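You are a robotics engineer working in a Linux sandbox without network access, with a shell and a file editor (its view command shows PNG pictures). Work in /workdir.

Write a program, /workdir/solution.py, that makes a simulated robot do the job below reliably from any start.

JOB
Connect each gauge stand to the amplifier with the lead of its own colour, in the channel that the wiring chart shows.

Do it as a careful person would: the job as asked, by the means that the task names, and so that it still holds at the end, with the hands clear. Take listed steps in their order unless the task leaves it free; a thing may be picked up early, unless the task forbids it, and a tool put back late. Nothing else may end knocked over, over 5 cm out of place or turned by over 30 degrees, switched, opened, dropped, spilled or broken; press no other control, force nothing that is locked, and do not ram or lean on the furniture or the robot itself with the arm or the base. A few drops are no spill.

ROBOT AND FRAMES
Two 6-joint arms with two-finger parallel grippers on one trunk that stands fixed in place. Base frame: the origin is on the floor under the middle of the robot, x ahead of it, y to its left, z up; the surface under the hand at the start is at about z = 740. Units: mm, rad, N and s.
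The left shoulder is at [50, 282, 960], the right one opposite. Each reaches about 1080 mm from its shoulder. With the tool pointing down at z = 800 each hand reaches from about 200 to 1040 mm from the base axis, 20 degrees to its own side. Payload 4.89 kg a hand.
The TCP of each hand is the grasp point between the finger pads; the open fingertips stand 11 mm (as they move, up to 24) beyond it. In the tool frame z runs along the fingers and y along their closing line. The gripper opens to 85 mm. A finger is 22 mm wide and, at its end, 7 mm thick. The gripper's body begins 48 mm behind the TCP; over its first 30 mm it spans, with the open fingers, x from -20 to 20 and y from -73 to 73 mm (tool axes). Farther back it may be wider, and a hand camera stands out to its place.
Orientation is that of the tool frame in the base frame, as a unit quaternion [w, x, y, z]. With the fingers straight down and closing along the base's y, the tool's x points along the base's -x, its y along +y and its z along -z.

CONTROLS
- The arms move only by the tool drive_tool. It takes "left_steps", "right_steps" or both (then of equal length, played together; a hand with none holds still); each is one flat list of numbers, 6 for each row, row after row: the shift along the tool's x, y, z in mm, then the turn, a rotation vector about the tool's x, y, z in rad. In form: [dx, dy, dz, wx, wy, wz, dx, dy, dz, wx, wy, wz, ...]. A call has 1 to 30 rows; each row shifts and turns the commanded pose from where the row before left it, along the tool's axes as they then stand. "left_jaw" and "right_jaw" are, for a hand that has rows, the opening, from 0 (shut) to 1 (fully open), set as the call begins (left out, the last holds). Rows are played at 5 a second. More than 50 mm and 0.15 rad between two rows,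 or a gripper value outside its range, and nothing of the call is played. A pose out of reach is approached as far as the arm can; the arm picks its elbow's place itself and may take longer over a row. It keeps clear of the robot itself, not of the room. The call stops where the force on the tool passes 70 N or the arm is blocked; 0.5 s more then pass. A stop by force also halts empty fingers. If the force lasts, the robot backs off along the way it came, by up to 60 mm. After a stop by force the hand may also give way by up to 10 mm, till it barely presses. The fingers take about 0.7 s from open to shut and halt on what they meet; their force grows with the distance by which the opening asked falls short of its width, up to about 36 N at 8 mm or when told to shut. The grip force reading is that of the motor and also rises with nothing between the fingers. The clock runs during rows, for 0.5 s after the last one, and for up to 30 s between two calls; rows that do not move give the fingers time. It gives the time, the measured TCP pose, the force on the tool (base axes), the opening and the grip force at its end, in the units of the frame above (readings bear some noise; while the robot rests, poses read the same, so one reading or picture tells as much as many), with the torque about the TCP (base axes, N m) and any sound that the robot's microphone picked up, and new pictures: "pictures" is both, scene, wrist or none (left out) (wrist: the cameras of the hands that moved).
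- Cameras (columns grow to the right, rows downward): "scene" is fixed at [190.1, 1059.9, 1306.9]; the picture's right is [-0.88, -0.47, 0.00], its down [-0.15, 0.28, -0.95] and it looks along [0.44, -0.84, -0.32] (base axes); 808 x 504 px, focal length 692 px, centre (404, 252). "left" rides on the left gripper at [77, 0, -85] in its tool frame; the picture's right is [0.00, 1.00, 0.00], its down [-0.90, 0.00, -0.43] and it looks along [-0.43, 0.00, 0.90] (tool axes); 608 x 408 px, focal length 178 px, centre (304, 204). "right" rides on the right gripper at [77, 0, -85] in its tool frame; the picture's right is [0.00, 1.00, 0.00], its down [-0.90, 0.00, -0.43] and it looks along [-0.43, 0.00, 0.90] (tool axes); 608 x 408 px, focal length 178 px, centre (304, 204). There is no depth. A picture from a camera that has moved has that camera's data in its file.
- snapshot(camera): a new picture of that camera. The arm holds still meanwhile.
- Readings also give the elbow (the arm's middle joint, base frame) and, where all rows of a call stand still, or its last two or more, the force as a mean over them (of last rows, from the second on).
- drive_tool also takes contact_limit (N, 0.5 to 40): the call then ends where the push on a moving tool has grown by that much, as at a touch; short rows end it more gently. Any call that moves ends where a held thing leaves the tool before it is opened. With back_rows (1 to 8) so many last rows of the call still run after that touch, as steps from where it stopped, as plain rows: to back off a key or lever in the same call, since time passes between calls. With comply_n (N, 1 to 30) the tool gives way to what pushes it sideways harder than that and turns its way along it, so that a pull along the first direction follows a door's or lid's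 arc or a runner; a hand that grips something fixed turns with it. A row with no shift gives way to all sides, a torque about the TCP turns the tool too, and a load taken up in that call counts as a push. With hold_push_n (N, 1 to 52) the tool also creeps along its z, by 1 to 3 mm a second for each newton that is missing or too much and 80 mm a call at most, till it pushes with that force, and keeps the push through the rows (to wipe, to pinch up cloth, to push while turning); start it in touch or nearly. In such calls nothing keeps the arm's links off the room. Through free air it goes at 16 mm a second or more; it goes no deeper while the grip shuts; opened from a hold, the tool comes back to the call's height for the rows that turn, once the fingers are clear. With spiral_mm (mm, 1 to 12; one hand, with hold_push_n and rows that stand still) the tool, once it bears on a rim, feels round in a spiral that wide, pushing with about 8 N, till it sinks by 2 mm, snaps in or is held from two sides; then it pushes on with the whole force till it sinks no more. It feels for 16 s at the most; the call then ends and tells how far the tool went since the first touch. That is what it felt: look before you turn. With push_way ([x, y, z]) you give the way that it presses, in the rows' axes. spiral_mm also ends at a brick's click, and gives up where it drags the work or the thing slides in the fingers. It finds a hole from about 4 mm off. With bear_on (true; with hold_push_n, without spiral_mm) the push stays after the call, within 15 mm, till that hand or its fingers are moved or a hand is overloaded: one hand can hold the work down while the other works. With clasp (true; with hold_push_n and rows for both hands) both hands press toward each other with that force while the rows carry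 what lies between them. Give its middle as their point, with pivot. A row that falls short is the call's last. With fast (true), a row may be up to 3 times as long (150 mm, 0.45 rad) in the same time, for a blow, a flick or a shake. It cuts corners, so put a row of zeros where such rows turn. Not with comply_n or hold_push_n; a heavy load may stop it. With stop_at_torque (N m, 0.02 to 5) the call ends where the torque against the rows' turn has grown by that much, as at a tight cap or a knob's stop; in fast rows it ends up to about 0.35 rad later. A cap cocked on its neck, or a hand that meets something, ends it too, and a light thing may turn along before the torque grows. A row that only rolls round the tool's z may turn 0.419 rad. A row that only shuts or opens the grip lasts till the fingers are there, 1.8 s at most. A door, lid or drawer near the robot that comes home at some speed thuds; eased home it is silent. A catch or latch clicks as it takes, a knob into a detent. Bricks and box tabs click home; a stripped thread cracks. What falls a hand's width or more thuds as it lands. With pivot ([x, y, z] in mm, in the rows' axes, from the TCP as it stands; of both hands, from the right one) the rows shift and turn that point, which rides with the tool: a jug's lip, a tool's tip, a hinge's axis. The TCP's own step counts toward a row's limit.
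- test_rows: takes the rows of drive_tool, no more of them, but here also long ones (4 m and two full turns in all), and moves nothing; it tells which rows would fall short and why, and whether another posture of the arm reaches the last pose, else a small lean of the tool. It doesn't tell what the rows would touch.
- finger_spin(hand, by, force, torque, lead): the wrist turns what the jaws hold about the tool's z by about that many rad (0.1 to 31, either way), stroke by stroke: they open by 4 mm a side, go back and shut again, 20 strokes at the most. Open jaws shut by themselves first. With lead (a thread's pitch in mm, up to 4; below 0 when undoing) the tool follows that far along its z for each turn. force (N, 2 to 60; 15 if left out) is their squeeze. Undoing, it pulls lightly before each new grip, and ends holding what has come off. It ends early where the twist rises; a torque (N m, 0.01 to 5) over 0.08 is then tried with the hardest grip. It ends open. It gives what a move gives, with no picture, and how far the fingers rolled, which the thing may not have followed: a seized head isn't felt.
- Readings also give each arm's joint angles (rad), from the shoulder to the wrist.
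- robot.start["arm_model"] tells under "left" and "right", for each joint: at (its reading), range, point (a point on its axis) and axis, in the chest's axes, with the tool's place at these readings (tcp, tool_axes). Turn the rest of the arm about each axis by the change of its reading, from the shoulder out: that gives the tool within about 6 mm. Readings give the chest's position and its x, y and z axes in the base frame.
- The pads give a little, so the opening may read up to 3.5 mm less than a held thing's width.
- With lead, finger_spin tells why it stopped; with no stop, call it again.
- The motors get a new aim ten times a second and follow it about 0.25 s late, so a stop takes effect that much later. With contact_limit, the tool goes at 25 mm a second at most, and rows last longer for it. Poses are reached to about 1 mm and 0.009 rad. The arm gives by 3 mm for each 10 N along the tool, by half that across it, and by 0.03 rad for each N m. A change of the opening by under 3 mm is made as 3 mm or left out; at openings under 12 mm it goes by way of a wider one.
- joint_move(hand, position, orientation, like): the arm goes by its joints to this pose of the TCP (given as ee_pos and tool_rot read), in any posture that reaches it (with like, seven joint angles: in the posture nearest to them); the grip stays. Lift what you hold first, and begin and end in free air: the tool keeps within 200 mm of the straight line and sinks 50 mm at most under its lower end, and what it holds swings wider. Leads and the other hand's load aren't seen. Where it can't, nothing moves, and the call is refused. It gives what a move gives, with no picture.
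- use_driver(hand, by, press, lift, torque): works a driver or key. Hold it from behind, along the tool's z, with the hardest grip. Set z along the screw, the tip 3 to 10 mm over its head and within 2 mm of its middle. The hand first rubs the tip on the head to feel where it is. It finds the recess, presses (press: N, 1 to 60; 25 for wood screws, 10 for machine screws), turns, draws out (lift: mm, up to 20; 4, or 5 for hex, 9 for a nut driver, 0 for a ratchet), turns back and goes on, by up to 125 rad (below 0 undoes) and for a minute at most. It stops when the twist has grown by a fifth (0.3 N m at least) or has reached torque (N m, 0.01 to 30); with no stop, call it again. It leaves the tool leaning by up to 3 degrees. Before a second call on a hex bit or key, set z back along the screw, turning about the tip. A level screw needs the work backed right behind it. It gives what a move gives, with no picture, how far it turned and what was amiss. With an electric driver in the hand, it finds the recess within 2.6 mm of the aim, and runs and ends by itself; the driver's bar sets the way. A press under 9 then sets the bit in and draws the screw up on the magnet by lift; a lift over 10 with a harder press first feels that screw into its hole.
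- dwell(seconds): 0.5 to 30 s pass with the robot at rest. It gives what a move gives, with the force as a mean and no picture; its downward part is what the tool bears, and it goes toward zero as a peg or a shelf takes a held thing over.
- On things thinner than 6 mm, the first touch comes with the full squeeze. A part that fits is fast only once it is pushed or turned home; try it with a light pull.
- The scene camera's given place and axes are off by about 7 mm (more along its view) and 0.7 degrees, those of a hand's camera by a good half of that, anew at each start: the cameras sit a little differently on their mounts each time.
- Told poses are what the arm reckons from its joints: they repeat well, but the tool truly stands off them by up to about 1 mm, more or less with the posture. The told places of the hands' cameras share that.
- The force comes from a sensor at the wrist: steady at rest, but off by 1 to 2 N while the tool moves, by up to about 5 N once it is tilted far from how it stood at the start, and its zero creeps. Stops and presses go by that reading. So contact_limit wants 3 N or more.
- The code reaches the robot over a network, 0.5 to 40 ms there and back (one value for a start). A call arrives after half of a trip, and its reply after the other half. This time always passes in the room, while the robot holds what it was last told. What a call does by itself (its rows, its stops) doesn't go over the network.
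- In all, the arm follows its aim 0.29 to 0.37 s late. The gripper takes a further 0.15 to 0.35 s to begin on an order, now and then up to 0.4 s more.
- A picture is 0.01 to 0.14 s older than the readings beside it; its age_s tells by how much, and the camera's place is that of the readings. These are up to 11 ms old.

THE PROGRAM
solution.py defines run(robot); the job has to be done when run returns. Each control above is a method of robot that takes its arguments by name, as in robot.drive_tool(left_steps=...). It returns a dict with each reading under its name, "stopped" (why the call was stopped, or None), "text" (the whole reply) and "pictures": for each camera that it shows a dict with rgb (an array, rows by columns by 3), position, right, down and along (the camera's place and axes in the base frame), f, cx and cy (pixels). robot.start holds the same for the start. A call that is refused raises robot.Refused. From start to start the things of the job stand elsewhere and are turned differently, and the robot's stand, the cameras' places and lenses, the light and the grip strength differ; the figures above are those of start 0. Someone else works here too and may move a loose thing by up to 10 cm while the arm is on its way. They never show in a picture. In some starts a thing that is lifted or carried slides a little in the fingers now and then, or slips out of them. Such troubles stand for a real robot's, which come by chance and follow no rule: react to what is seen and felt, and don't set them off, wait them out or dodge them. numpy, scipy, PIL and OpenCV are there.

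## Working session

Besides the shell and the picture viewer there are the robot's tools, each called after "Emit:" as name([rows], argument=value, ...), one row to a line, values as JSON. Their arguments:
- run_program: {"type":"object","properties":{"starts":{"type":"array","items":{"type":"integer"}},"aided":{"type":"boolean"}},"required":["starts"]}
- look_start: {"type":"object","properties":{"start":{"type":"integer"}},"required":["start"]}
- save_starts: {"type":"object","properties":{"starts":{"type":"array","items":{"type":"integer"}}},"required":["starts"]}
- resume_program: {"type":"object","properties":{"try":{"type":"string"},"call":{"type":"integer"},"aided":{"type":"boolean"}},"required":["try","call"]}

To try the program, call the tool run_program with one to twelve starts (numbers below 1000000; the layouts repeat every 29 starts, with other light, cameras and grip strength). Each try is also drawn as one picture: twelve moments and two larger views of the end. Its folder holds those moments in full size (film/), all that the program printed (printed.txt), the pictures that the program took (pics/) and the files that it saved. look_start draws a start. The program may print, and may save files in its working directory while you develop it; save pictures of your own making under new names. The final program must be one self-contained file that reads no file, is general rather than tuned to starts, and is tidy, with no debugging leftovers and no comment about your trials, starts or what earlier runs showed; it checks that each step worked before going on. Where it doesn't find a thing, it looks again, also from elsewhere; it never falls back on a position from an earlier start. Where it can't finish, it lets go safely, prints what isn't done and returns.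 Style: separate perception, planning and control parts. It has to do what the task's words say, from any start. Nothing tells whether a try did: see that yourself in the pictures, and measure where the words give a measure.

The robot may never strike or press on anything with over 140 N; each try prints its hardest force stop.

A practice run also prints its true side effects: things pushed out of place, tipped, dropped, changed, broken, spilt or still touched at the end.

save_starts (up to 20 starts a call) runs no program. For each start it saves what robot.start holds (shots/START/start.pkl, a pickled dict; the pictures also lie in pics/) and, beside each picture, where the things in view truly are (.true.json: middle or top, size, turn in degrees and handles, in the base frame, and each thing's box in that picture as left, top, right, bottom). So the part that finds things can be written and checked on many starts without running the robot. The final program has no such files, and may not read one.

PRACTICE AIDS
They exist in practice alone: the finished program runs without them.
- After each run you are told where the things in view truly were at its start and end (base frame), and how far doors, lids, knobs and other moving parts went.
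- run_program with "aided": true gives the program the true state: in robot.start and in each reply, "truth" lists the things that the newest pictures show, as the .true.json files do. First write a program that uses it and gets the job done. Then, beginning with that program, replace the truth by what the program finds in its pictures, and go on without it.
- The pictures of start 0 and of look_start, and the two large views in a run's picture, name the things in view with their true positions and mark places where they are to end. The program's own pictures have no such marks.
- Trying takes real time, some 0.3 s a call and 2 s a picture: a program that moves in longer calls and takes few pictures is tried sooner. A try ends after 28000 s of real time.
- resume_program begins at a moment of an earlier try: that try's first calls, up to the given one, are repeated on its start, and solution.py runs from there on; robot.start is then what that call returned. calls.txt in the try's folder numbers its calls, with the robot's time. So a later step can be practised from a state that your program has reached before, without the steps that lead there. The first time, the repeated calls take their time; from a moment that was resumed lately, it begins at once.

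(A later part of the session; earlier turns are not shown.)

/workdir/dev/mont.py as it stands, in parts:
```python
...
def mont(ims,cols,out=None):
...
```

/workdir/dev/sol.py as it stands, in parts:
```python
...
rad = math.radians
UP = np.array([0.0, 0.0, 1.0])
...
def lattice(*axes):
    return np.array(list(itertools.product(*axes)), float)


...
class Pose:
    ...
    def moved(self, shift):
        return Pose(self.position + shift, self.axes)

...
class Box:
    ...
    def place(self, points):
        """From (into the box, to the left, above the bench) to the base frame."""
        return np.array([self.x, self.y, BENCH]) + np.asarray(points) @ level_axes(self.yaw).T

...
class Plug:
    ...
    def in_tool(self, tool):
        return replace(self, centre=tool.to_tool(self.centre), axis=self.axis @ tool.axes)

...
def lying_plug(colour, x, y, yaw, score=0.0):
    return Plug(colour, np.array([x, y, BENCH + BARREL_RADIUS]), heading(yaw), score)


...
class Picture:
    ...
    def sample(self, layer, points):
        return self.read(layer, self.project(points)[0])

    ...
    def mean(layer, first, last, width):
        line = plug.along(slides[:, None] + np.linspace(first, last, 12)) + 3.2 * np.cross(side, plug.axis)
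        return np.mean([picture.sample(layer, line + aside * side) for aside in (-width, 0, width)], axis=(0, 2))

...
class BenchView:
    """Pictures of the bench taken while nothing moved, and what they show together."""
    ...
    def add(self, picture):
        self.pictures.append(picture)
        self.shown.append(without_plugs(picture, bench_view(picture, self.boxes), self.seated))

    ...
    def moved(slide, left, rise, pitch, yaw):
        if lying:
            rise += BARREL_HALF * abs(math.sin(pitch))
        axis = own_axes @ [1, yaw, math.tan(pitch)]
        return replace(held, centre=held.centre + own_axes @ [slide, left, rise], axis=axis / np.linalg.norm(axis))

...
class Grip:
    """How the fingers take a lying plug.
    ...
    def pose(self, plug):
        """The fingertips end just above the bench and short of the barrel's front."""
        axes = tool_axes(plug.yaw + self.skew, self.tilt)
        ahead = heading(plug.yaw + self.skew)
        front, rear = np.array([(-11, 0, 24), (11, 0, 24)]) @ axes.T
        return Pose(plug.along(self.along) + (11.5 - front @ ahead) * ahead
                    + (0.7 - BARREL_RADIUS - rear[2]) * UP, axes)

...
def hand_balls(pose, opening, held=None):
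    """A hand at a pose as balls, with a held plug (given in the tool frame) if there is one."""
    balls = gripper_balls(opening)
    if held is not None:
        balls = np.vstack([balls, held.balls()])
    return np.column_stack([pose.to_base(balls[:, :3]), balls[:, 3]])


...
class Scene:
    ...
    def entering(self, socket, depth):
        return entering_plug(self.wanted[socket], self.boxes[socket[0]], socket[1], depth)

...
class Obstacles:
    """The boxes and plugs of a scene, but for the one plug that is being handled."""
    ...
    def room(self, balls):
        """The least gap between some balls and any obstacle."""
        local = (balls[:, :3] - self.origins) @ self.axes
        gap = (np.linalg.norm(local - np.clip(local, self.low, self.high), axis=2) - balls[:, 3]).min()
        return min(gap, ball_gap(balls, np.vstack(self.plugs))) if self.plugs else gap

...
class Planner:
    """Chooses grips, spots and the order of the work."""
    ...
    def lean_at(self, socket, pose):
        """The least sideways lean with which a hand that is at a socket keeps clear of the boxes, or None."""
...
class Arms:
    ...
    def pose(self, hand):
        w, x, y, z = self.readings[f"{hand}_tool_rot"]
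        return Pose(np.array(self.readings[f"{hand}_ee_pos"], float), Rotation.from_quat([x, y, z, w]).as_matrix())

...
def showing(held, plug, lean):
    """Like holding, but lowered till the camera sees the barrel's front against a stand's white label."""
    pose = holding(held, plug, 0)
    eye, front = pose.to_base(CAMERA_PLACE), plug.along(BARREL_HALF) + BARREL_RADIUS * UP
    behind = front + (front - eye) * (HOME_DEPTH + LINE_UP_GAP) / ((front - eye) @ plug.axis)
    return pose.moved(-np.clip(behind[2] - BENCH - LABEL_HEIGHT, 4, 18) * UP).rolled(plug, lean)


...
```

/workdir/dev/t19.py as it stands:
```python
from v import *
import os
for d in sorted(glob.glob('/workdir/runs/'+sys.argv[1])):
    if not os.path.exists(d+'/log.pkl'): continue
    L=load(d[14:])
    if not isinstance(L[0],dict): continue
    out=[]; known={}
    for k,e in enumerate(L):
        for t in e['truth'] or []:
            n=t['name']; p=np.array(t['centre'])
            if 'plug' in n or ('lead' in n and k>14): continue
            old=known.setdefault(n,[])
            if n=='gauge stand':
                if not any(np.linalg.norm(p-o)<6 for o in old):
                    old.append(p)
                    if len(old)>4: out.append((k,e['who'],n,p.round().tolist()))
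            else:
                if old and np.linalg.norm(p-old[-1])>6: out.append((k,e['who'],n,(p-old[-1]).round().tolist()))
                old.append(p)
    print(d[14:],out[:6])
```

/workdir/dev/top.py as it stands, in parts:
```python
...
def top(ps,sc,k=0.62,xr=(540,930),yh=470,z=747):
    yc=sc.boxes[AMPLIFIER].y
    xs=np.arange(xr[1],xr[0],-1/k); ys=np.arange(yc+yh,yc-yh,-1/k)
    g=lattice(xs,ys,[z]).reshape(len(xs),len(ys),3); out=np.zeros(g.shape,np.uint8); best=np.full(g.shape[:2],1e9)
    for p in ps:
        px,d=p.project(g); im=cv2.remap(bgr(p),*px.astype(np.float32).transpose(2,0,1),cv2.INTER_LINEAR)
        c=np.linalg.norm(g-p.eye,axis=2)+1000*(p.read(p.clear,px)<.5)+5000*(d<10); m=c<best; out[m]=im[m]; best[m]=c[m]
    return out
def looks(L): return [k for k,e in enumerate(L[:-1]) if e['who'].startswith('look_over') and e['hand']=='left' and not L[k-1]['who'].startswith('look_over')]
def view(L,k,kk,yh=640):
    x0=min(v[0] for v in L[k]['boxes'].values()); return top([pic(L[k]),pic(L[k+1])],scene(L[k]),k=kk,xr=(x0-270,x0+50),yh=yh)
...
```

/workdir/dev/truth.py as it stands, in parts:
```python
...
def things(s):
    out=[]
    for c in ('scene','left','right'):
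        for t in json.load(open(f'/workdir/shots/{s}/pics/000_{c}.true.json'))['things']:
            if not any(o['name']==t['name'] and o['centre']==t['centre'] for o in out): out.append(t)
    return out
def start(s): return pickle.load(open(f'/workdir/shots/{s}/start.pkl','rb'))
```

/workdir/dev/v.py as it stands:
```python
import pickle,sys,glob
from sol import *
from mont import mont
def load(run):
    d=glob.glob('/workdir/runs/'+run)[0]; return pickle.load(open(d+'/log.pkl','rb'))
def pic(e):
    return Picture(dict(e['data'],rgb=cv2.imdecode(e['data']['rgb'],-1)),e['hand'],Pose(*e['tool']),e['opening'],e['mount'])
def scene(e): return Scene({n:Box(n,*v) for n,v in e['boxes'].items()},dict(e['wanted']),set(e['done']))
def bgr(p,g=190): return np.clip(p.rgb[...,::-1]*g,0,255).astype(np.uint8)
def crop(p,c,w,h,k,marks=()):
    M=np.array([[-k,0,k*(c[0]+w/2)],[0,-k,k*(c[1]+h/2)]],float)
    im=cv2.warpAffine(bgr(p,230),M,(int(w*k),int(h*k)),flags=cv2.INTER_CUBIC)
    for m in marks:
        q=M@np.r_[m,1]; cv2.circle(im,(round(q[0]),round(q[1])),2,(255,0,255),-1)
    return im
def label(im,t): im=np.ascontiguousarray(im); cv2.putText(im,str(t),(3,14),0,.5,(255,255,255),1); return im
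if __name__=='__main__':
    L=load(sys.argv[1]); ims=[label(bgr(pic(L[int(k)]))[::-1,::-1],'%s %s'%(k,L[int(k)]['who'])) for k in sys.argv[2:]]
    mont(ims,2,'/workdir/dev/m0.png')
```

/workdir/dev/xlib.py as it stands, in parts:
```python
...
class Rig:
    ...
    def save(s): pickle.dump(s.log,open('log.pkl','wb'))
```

```bash
cd /workdir/dev; python3 s.py '014*' | sed 's/ SNAP/ S/g; s/ a33 RELAY[^ ]* => [a-z0-9]* [LR] t20 s0 a0 o29//' | awk '/^==/{print; next} /\[|\?|!|held|off|RELAY|=>|THUD|\{/{print}' | cut -c1-230; python3 t19.py '014*'
```

```text
== 014_start1
#47 p19 g(786,-224,100)->g1 R s-165 a7 RELAYg(712,-280,100) => g1 R t28 s-165 a0 o35 RELAYg(712,-280,101)
#317 p57 r(731,-437,-63)->r1 R RELAYr(664,-380,-63)
== 014_start10
#21 p13 sweep r(620,-209,67) THUD#28 ? ?
#38 p20 sweep y(628,-7,-95) ? ?
#57 p27 g(755,-246,86)->g1 R t35 s-25 lean14 F18/d30.9 press S F16/d28.6 ? ?
#113 p36 g(702,-265,58)->a3 R S F13/d28.9 ? ?
#148 p45 b(745,-34,-101)->b1 R t28 s165 RELAYb(676,20,-101) ? ?
#171 p52 b(672,6,-121)->b1 L S F13/d28.1 ? ?
#204 p61 b(704,1,-83)->a4 L F15/d20.2 pressB S F23/d19.7 ? ?
#257 p70 y(659,377,-102)->a1 L V2 F16/d18.4 pressB S F28/d26.9 ? ?
#313 p79 y(705,242,64)->y1 R S F18/d28.4 ? ?
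#348 p88 lim25 None [#348 no plug that can be taken was found] ? ?
#357 p94 lim25 None [#357 no plug that can be taken was found] ? ?
#366 p100 lim25 None [#366 no plug that can be taken was found] ? ?
#376 p106 lim25 None [#376 no plug that can be taken was found]
== 014_start12
#21 p13 sweep r(689,-78,112) THUD#31 ? ?
#42 p20 sweep y(702,114,-97) ? ?
#62 p27 g(807,-220,71)->g1 R F23/d20.3 press S F28/d28.2 ? ?
#106 p36 g(752,-269,35)->a3 R S F12/d28.9 ? ?
#140 p45 b(802,89,-94)->b1 L t13 F20/d21.6 press S F39/d20.1 ? ?
#185 p54 b(760,92,-93)->a4 L F15/d20.1 pressB S F19/d27.4 ? ?
#242 p63 y(696,445,-103)->a1 L V2 F14/d18.9 pressB S F29/d28.4 ? ?
#300 p72 y(755,323,65)->y1 R t28 a-6 F20/d19.4 press S F21/d27.9 ? ?
#352 p81 lim25 None [#352 no plug that can be taken was found] ? ?
#363 p87 lim25 None [#363 no plug that can be taken was found] ? ?
#375 p93 lim25 None [#375 no plug that can be taken was found] ? ?
#386 p99 lim25 None [#386 no plug that can be taken was found]
== 014_start14
#33 p16 sweep y(628,82,-97) [#45 red box has been moved]
#151 p41 b(741,46,-94)->b1 R s134 RELAYb(664,120,-94) => b1 R t35 s146 a0 o46 RELAYb(664,80,-94)
#361 p70 r(702,-422,-65)->r1 R RELAYr(652,-400,-65)
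#376 p73 r(653,-400,-70)->r1 L t28 [#386 red lead caught on something]
== 014_start21
#106 p29 b(851,100,-95)->b1 L t28 s134 RELAYb(772,140,-95) => b1 L t28 s134 a0 o57 RELAYb(772,140,-96)
#216 p48 y(843,449,46)->y1 L RELAYy(772,300,46)
#231 p51 y(771,300,47)->y1 R t28 ! ! S F11/d27.8
#307 p62 r(831,-305,-62)->r1 R a7 RELAYr(772,-300,-62)
== 014_start23
== 014_start25
#45 p19 g(798,30,109)->g1 L t28 s-180 a7 RELAYg(724,-20,109) => g1 L t20 s-165 a0 o35 RELAYg(724,-20,108)
#132 p32 b(817,184,-100)->b1 L t28 s134 RELAYb(736,240,-100)
== 014_start26
#21 p13 sweep r(644,-124,101) ? ?
#41 p20 sweep y(616,4,-92) ? ?
#63 p27 b(737,53,-84)->b1 L F21/d19.0 press S F18/d27.3 ? ?
#107 p36 b(695,48,-83)->a4 L F16/d20.5 pressB S F20/d28.1 ? ?
#166 p45 r(624,-567,18)->r1 R a33 RELAYr(628,-420,18) => r1 R t20 s0 a0 o22 S F11/d29.7 ? ?
#206 p55 r(579,127,-148)->a2 L [#209 red plug is not where it was] ? ?
#220 p62 r(583,131,-154)->a2 L s15 [#223 red plug is not where it was] ? ?
#234 p69 r(578,128,-152)->a2 L t28 s15 [#238 red plug is not where it was] ? ?
#251 p76 r(580,130,-153)->a2 L s15 a-6 [#254 red plug is not where it was]
== 014_start3
#47 p19 g(818,-123,97)->g1 R s-25 => g1 R t28 s-25 a7 o40 F10/d25.4 press S F14/d26.8
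#278 p50 r(867,-677,24)->a2 R V1 held(0,5°) S F15/d29.6
#308 p55 r(724,-378,-72)->r1 L t35 a-6 => r1 R t20 s0 a0 o29 RELAYr(736,-300,-73)
== 014_start6
#46 p19 g(833,-134,119)->g1 R s-180 RELAYg(772,-200,89)
#314 p59 r(780,-409,-81)->r1 R t35 held(-6,-5°) heldNone [#326 red plug has slid in fingers]
== 014_start7
== 014_start9
#32 p16 sweep y(673,206,-70) THUD#40 ? ?
#51 p23 b(792,80,-99)->b1 L s15 F19/d19.9 press S F20/d27.7 ? ?
#96 p32 b(729,90,-91)->a4 L F16/d19.2 pressB S F32/d27.8 ? ?
#153 p41 g(792,-87,100)->g1 L s-180 RELAYg(724,-140,100) ? ?
#175 p48 g(723,-130,114)->g1 R a7 => g1 R t20 s0 a0 o29 [#182 something lies under fingers] ? ?
#195 p55 g(723,-130,114)->g1 R a7 F19/d20.9 press S F38/d20.3 ? ?
#240 p64 g(731,-149,85)->a3 R F19/d20.6 pressB S F37/d20.3 ? ?
#294 p73 r(695,-449,98)->a2 R V2 F19/d20.6 pressB S F37/d20.1 ? ?
#355 p82 r(755,-280,-59)->r1 L s34 a-6 => r1 L t35 s0 a7 o22 held(-0,8°) F19/d19.4 press S F40/d26.9 ? ?
#409 p91 lim25 None [#409 no plug that can be taken was found] ? ?
#420 p97 lim25 None [#420 no plug that can be taken was found] ? ?
#431 p103 lim25 None [#431 no plug that can be taken was found] ? ?
#442 p109 lim25 None [#442 no plug that can be taken was found]
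014_start1 []
014_start10 []
014_start12 []
014_start14 []
014_start21 []
014_start23 []
014_start25 []
014_start26 []
014_start3 []
014_start6 []
014_start7 []
014_start9 []
```

```bash
cd /workdir/dev; for s in 9 10 12 26 3; do grep -h -E "^next_sweep.*\(|draw_aside" ../runs/014_start$s/notes.txt | grep -v pic | grep -E "next_sweep|draw_aside [LR]" | cut -c1-170 | head -8 | awk '{print}' | grep -E "next_sweep|thud"; done; python3 top.py -n 0,2 '014_start[19][02]'; cp m0.png m1.png;  python3 - <<'E'
import top
from top import *
ims=[]
for run,ns in (('014_start9',(0,)),('014_start10',(0,)),('014_start12',(0,)),('014_start26',(0,1,2,4,5)),('014_start3',(0,2)),('014_start1',(0,2))):
    L=load(run); ks=looks(L)
    for n in ns: ims.append(label(view(L,ks[n],.45,yh=780),'%s %d'%(run,ks[n])))
mont(ims,2,'m0.png')
E
```

```text
next_sweep [0.1s] ('r(669,-21,81|0.00)', 'right', [[662.0, -70.0], [645.0, -179.0], [705.0, -239.0], [705.0, -438.0], [770.0, -658.0]])
next_sweep [0.1s] ('y(673,206,-70|0.00)', 'left', [[656.0, 253.0], [646.0, 281.0], [705.0, 341.0], [705.0, 544.0], [770.0, 764.0]])
next_sweep [0.1s] ('r(620,-209,67|0.00)', 'right', [[600.0, -255.0], [600.0, -255.0], [647.0, -315.0], [647.0, -590.0], [722.0, -810.0]])
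   #28 t60.6 rt126 draw_aside R[722.0, -809.9, 765.5] F[0.2, 0.3, -0.1] w0.0 e0.2/0.003 thud, thud 
next_sweep [0.2s] ('y(628,-7,-95|0.00)', 'left', [[633.0, 43.0], [644.0, 162.0], [657.0, 222.0], [657.0, 390.0], [722.0, 610.0]])
next_sweep [0.1s] ('r(689,-78,112|0.00)', 'right', [[708.0, -124.0], [753.0, -235.0], [647.0, -295.0], [647.0, -542.0], [772.0, -762.0]])
next_sweep [0.1s] ('y(702,114,-97|0.00)', 'left', [[709.0, 163.0], [724.0, 282.0], [705.0, 342.0], [705.0, 442.0], [770.0, 662.0]])
next_sweep [0.1s] ('r(644,-124,101|0.00)', 'right', [[654.0, -173.0], [677.0, -291.0], [637.0, -351.0], [637.0, -592.0], [722.0, -812.0]])
next_sweep [0.2s] ('y(616,4,-92|0.00)', 'left', [[618.0, 54.0], [622.0, 174.0], [627.0, 234.0], [627.0, 394.0], [722.0, 614.0]])
next_sweep [0.1s] ('r(680,-88,72|0.00)', 'right', [[664.0, -136.0], [649.0, -184.0], [707.0, -244.0], [707.0, -542.0], [772.0, -762.0]])
next_sweep [0.1s] ('y(686,103,-82|0.00)', 'left', [[679.0, 152.0], [662.0, 271.0], [707.0, 331.0], [707.0, 442.0], [772.0, 662.0]])
```

View /workdir/dev/m0.png

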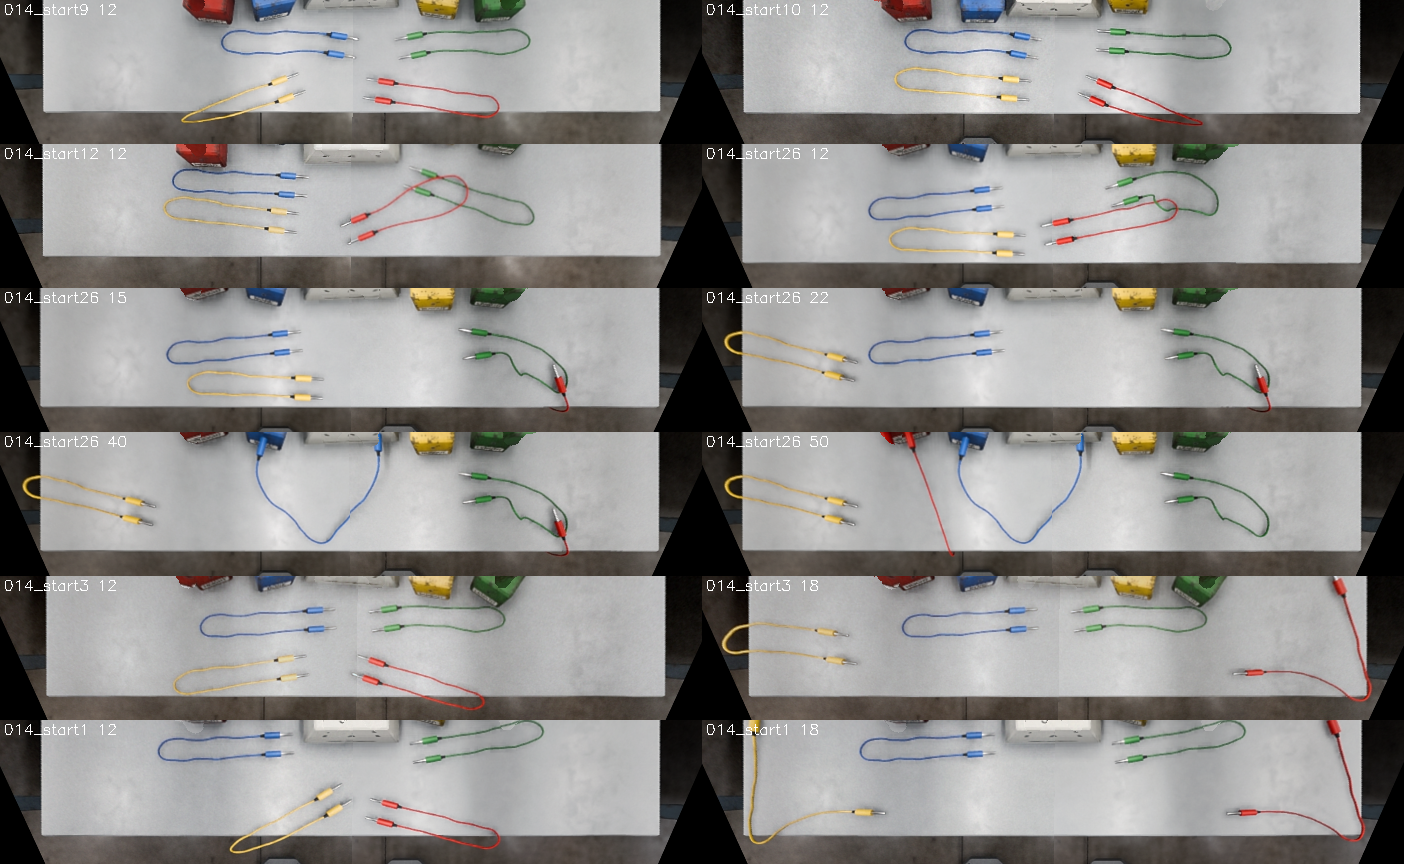

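```bash
cd /workdir/dev; cat truth.py | head -40; python3 - <<'E'
import json,glob,numpy as np
d=json.load(open(glob.glob('/workdir/shots/1/pics/*scene*.true.json')[0])); d=d if isinstance(d,list) else list(d.values())[0]
print([t for t in d if 'lead' in t['name']][:2])
E
```

```text
import json,glob,pickle,numpy as np
def things(s):
    out=[]
    for c in ('scene','left','right'):
        for t in json.load(open(f'/workdir/shots/{s}/pics/000_{c}.true.json'))['things']:
            if not any(o['name']==t['name'] and o['centre']==t['centre'] for o in out): out.append(t)
    return out
def start(s): return pickle.load(open(f'/workdir/shots/{s}/start.pkl','rb'))Traceback (most recent call last):
  File "<stdin>", line 3, in <module>
TypeError: 'float' object is not iterable
```

```bash
cd /workdir/dev; cat > t21.py <<'E'
import truth,numpy as np
from PIL import Image,ImageDraw
W,H=460,150; im=Image.new('RGB',(3*W,10*H),'white'); D=ImageDraw.Draw(im)
for s in range(29):
    T=truth.things(s); ox,oy=(s%3)*W,(s//3)*H
    pl=[t for t in T if 'plug' in t['name']]; 
    ch=truth.start(s)['chest position']
    xs=[t['centre'][0] for t in pl if t['name'][0] in 'ry']; yc=np.mean([t['centre'][1] for t in pl]); yc=round(yc/50)*50
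    front=min((570,620,670),key=lambda f:abs(np.median(xs)-f-57))
    P=lambda p:(ox+W/2-(p[1]-yc)*.45,oy+H-22-(p[0]-front)*.4)
    D.line([P((front,yc+500)),P((front,yc-500))],'black'); D.text((ox+2,oy+2),str(s),'black')
    for t in T:
        c={'r':'red','y':'orange','g':'green','b':'blue'}[t['name'][0]] if 'gauge' not in t['name'] else None
        if 'lead' in t['name']:
            q=[P(p) for p in t['corners']]; D.line(q,c,width=2)
        elif c:
            x,y=P(t['centre']); D.ellipse([x-3,y-3,x+3,y+3],c)
im.save('m0.png')
E
python3 t21.py
```

```text
(no output)
```

View /workdir/dev/m0.png

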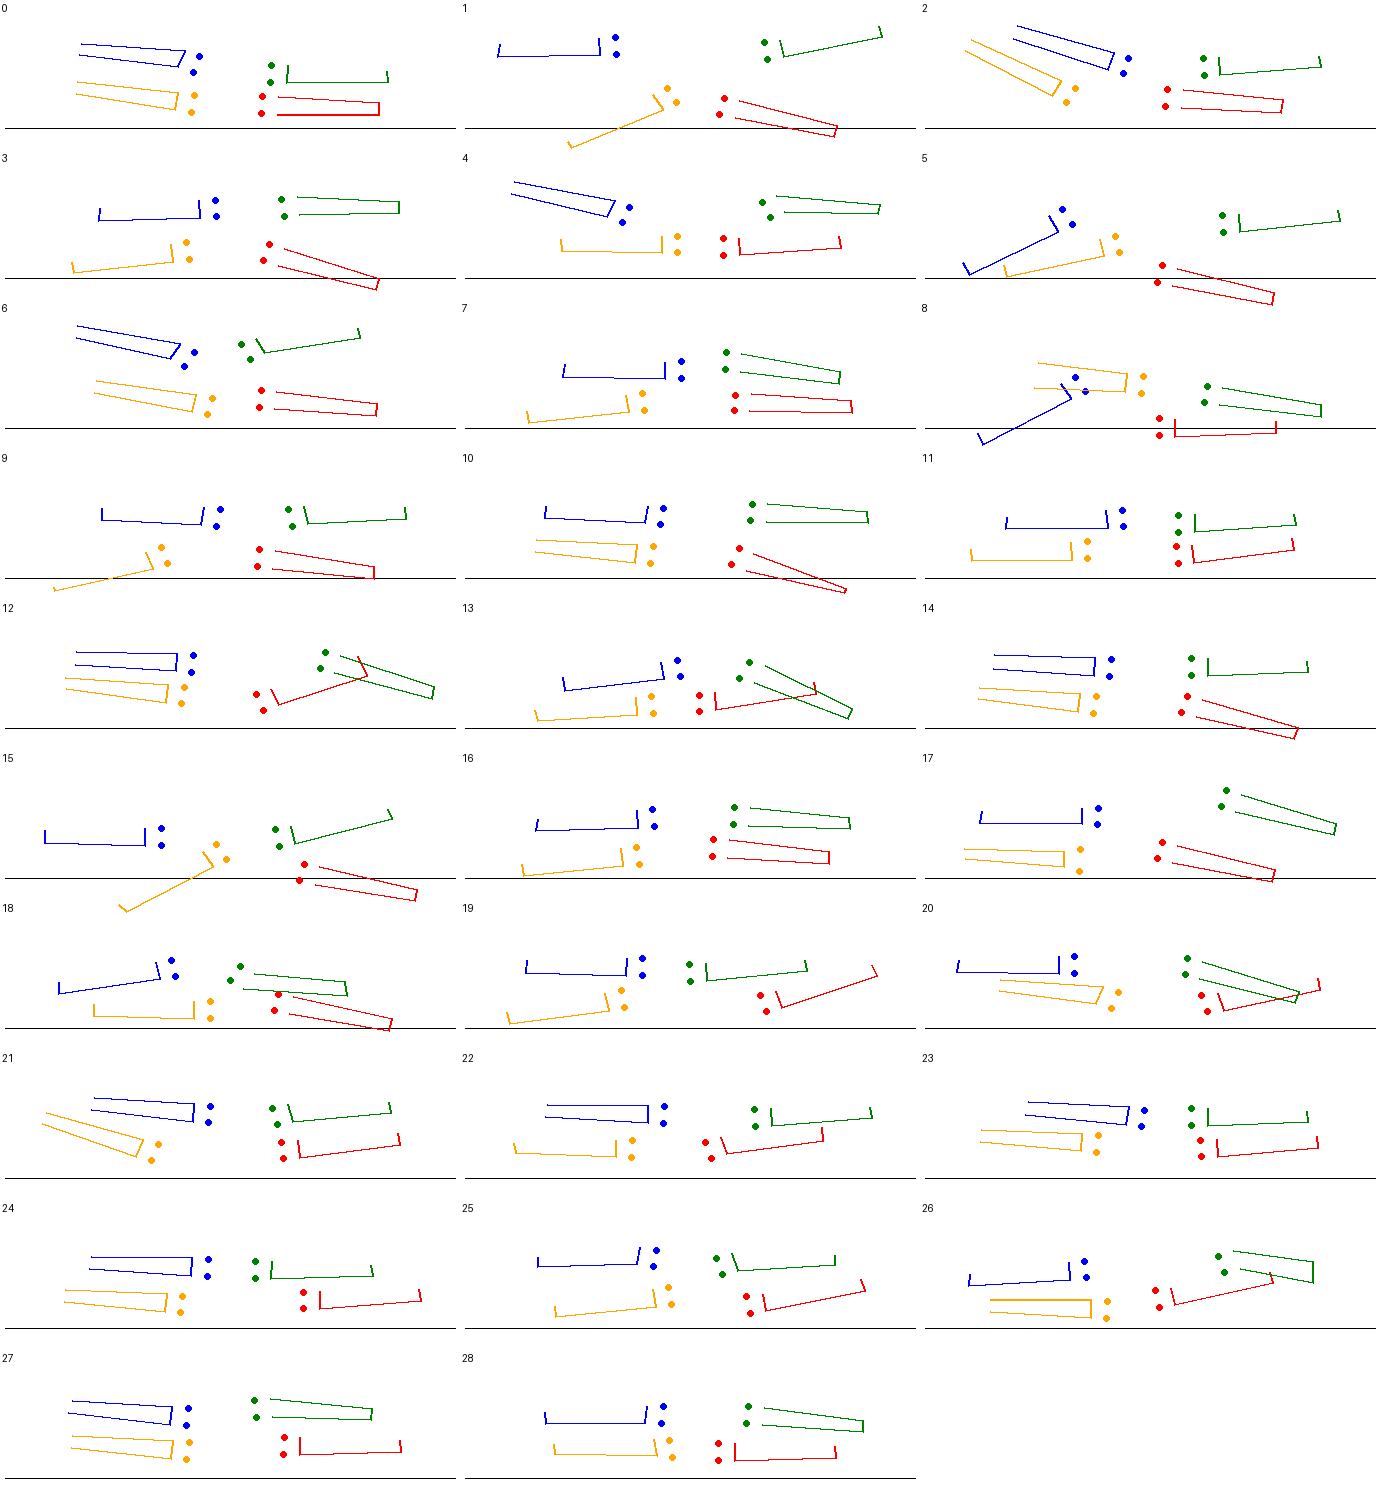

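```bash
cd /workdir/dev; python3 s.py '014_start14' -s | grep survey; grep -A12 "^   #380" ../runs/014_start14/notes.txt | cut -c1-200;  python3 - <<'E'
from top import *
L=load('014_start14'); ks=looks(L)
for k in (0,12,15,18,20,25,30): print(k,[(t['centre'][:2],t['yaw']) for t in L[k]['truth'] if t['name']=='gauge stand'])
ims=[label(view(L,k,.47),'14 %d'%k) for k in ks[-4:-1]]+[label(bgr(pic(L[k]))[::-1,::-1],k) for k in (75,)]
L=load('014_start6'); 
for k in (60,61,62): 
    print(k,L[k]['who'],[(t['centre'],t['tilt'],t['yaw']) for t in L[k]['truth'] if t['name']=='red plug'])
ims+=[label(bgr(pic(L[k]))[::-1,::-1],k) for k in (61,62)]
mont(ims,2,'m0.png')
E
```

```text
survey {a: [781.9,-47.3,7.1],r: [887.0,243.8,15.7],y: [797.6,-233.2,-16.0],g: [785.3,-367.3,1.2],b: [770.5,144.4,-9.0]}
survey {a: [781.9,-47.4,7.1],r: [887.0,243.8,15.9],y: [797.6,-233.3,-16.2],g: [785.1,-367.5,1.5],b: [770.5,144.4,-8.9]}
   #380 pic74 left approach/look_closely
move_for [0.0s] r(653,-401,-70|1.05)->r1 L t28 s0 a0 o29 c6
   #381 t774.8 rt1590 pick/go L[649.6, -391.9, 821.7] F[-0.1, 0.9, -0.1] w28.9 e0.6/0.002  
   #382 t776.0 rt1592 pick L[649.6, -391.9, 786.1] F[0.0, 0.8, -0.3] w28.9 e0.4/0.005  
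   #383 t778.2 rt1593 pick L[649.6, -392.0, 766.2] F[-0.4, 0.7, -0.2] w28.9 e1.0/0.005  
   #384 t779.7 rt1596 pick L[649.6, -391.7, 767.3] F[0.2, 0.3, -0.3] w13.7 e0.4/0.005  
   #385 pic75 left pick
see_held [0.0s] [-0.0, 0.3, 0.0, -0.0]
   #386 t812.1 rt1724 line_up/_carry_to/carry_to/carry L[810.0, 222.3, 794.0] F[-2.0, 1.9, 2.3] w13.7 e0.7/0.010  stopped in row 30 (left hand): the force on the tool changed by as much as was asked; 
TROUBLE the red lead caught on something
      d-25.2
   #387 t819.3 rt1749 put_aside/lay_down/_carry_to/carry_to/carry L[774.8, 258.6, 777.8] F[-1.9, 0.3, 1.5] w13.7 e1.7/0.007  
   #388 t820.4 rt1750 put_aside/lay_down/_carry_to/carry_to/carry L[774.8, 258.6, 777.8] F[-1.8, 0.5, 1.4] w13.7 e1.7/0.008  
0 [([827.0, 135.0], -99.0), ([852.0, -250.0], -107.0), ([842.0, -368.0], -90.0)]
12 [([827.0, 135.0], -99.0), ([852.0, -250.0], -107.0), ([842.0, -368.0], -90.0)]
15 [([827.0, 135.0], -99.0), ([852.0, -250.0], -107.0), ([842.0, -368.0], -90.0)]
18 [([827.0, 135.0], -99.0), ([852.0, -250.0], -107.0), ([842.0, -368.0], -90.0)]
20 [([827.0, 135.0], -99.0), ([852.0, -250.0], -107.0), ([842.0, -368.0], -90.0)]
25 [([827.0, 135.0], -99.0), ([852.0, -250.0], -107.0), ([842.0, -368.0], -90.0), ([942.0, 259.0], -74.0)]
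30 [([827.0, 135.0], -99.0), ([852.0, -250.0], -107.0), ([842.0, -368.0], -90.0)]
60 approach/look_closely [([874.0, -74.0, 785.0], 90, 83.0), ([782.0, -417.0, 748.0], 84, 40.0)]
61 pick [([874.0, -74.0, 785.0], 90, 83.0), ([782.0, -417.0, 748.0], 85, 39.0)]
62 line_up [([874.0, -74.0, 785.0], 90, 82.0), ([821.0, 202.0, 768.0], 89, 103.0)]
```

View /workdir/dev/m0.png

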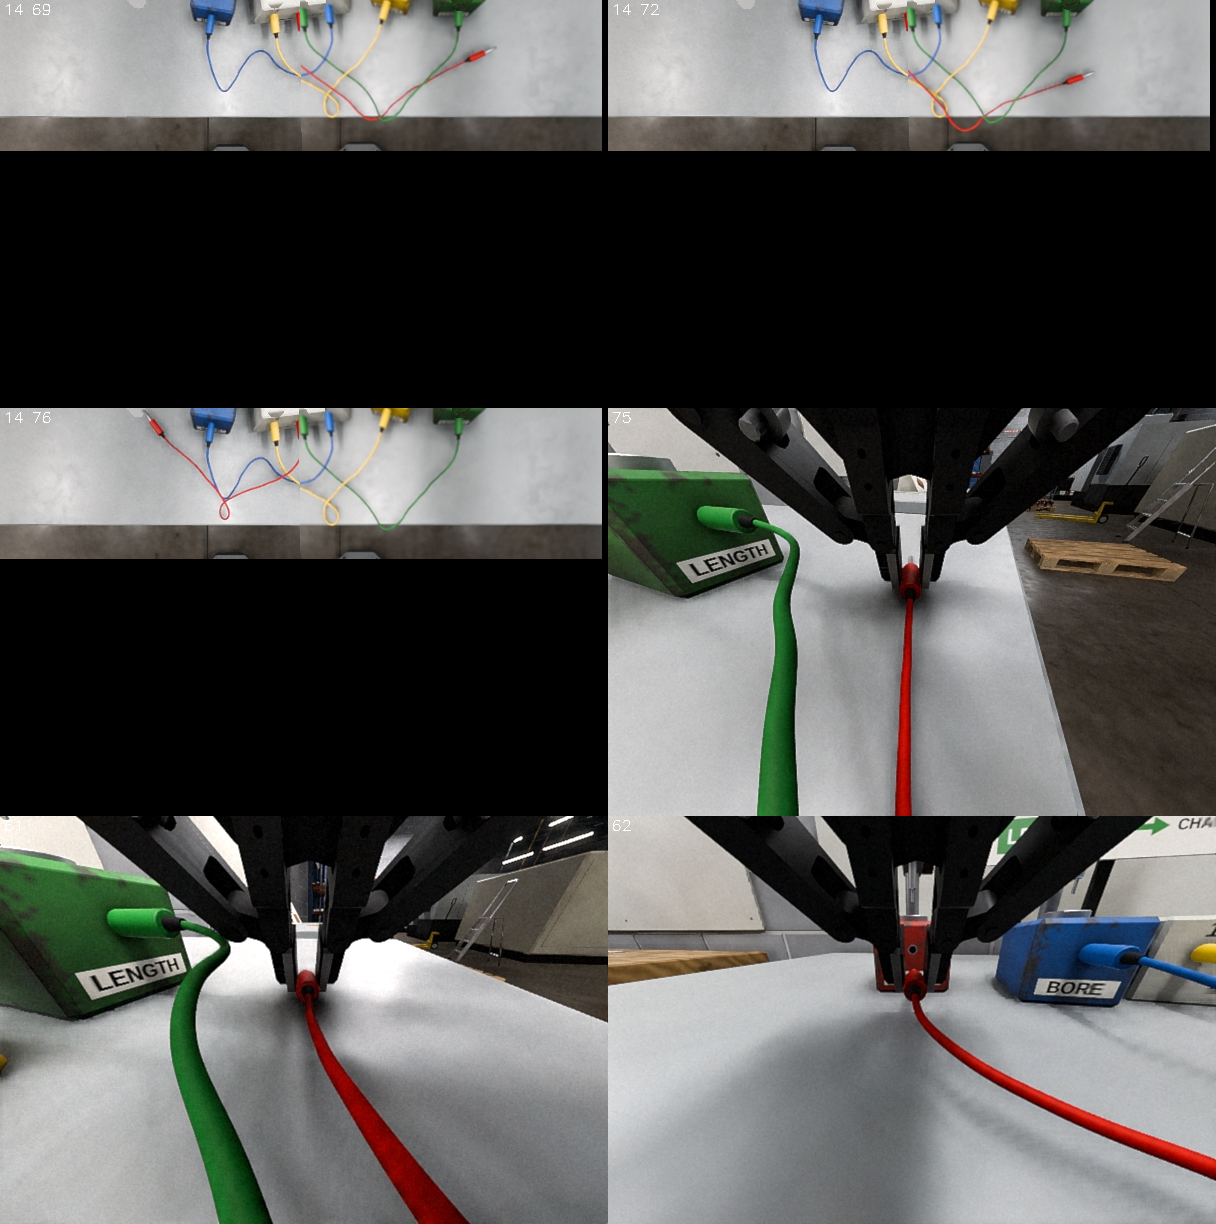

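```bash
cd /workdir/dev; python3 - <<'E'
from t7 import *
import top
L=load('014_start14'); sc=scene(L[75]); pl=Planner(sc,reach)
for t in (20,28):
    g=Grip(rad(t)); p=lying_plug('red',0,0,0); held=p.in_tool(g.pose(p)); pose=showing(held,sc.entering(('red',0),-25),0); O=Obstacles(sc)
    print(t,pose.position.round(),[round(O.room(hand_balls(pose.moved(z*UP),14)),1) for z in (0,5,10,20,40,60,90)],pl.lean_at(('red',0),g.pose(sc.entering(('red',0),28))))
def bv(L,k):
    sc=scene(L[k]); b=BenchView(sc.boxes,[]); b.add(pic(L[k])); b.add(pic(L[k+1])); return sc,b
ks=top.looks(L); (sc,b),(_,a)=bv(L,ks[2]),bv(L,ks[1]); box=sc.boxes['red']
pts=box.place(lattice(range(0,124,3),np.arange(-52,53,3),[72]))
for now,then in zip(b.pictures,a.pictures):
    c=now.sample(now.clear,pts)>.99; print(c.mean(),(np.abs(now.sample(now.pale,pts)-then.sample(then.pale,pts))[c]>.3).sum(),len(pts))
mont([label(bgr(p)[::-1,::-1],'') for p in (a.pictures[1],b.pictures[1])],2,'m0.png')
E
```

```text
20 [812. 223. 798.] [np.float64(-8.0), np.float64(-8.0), np.float64(-8.0), np.float64(-8.0), np.float64(-8.0), np.float64(-8.0), np.float64(0.2)] 0.0
28 [810. 222. 790.] [np.float64(-8.0), np.float64(-8.0), np.float64(-8.0), np.float64(-8.0), np.float64(-8.0), np.float64(-8.0), np.float64(-4.1)] 0.0
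0.32040816326530613 2 1470
0.37006802721088433 102 1470
```

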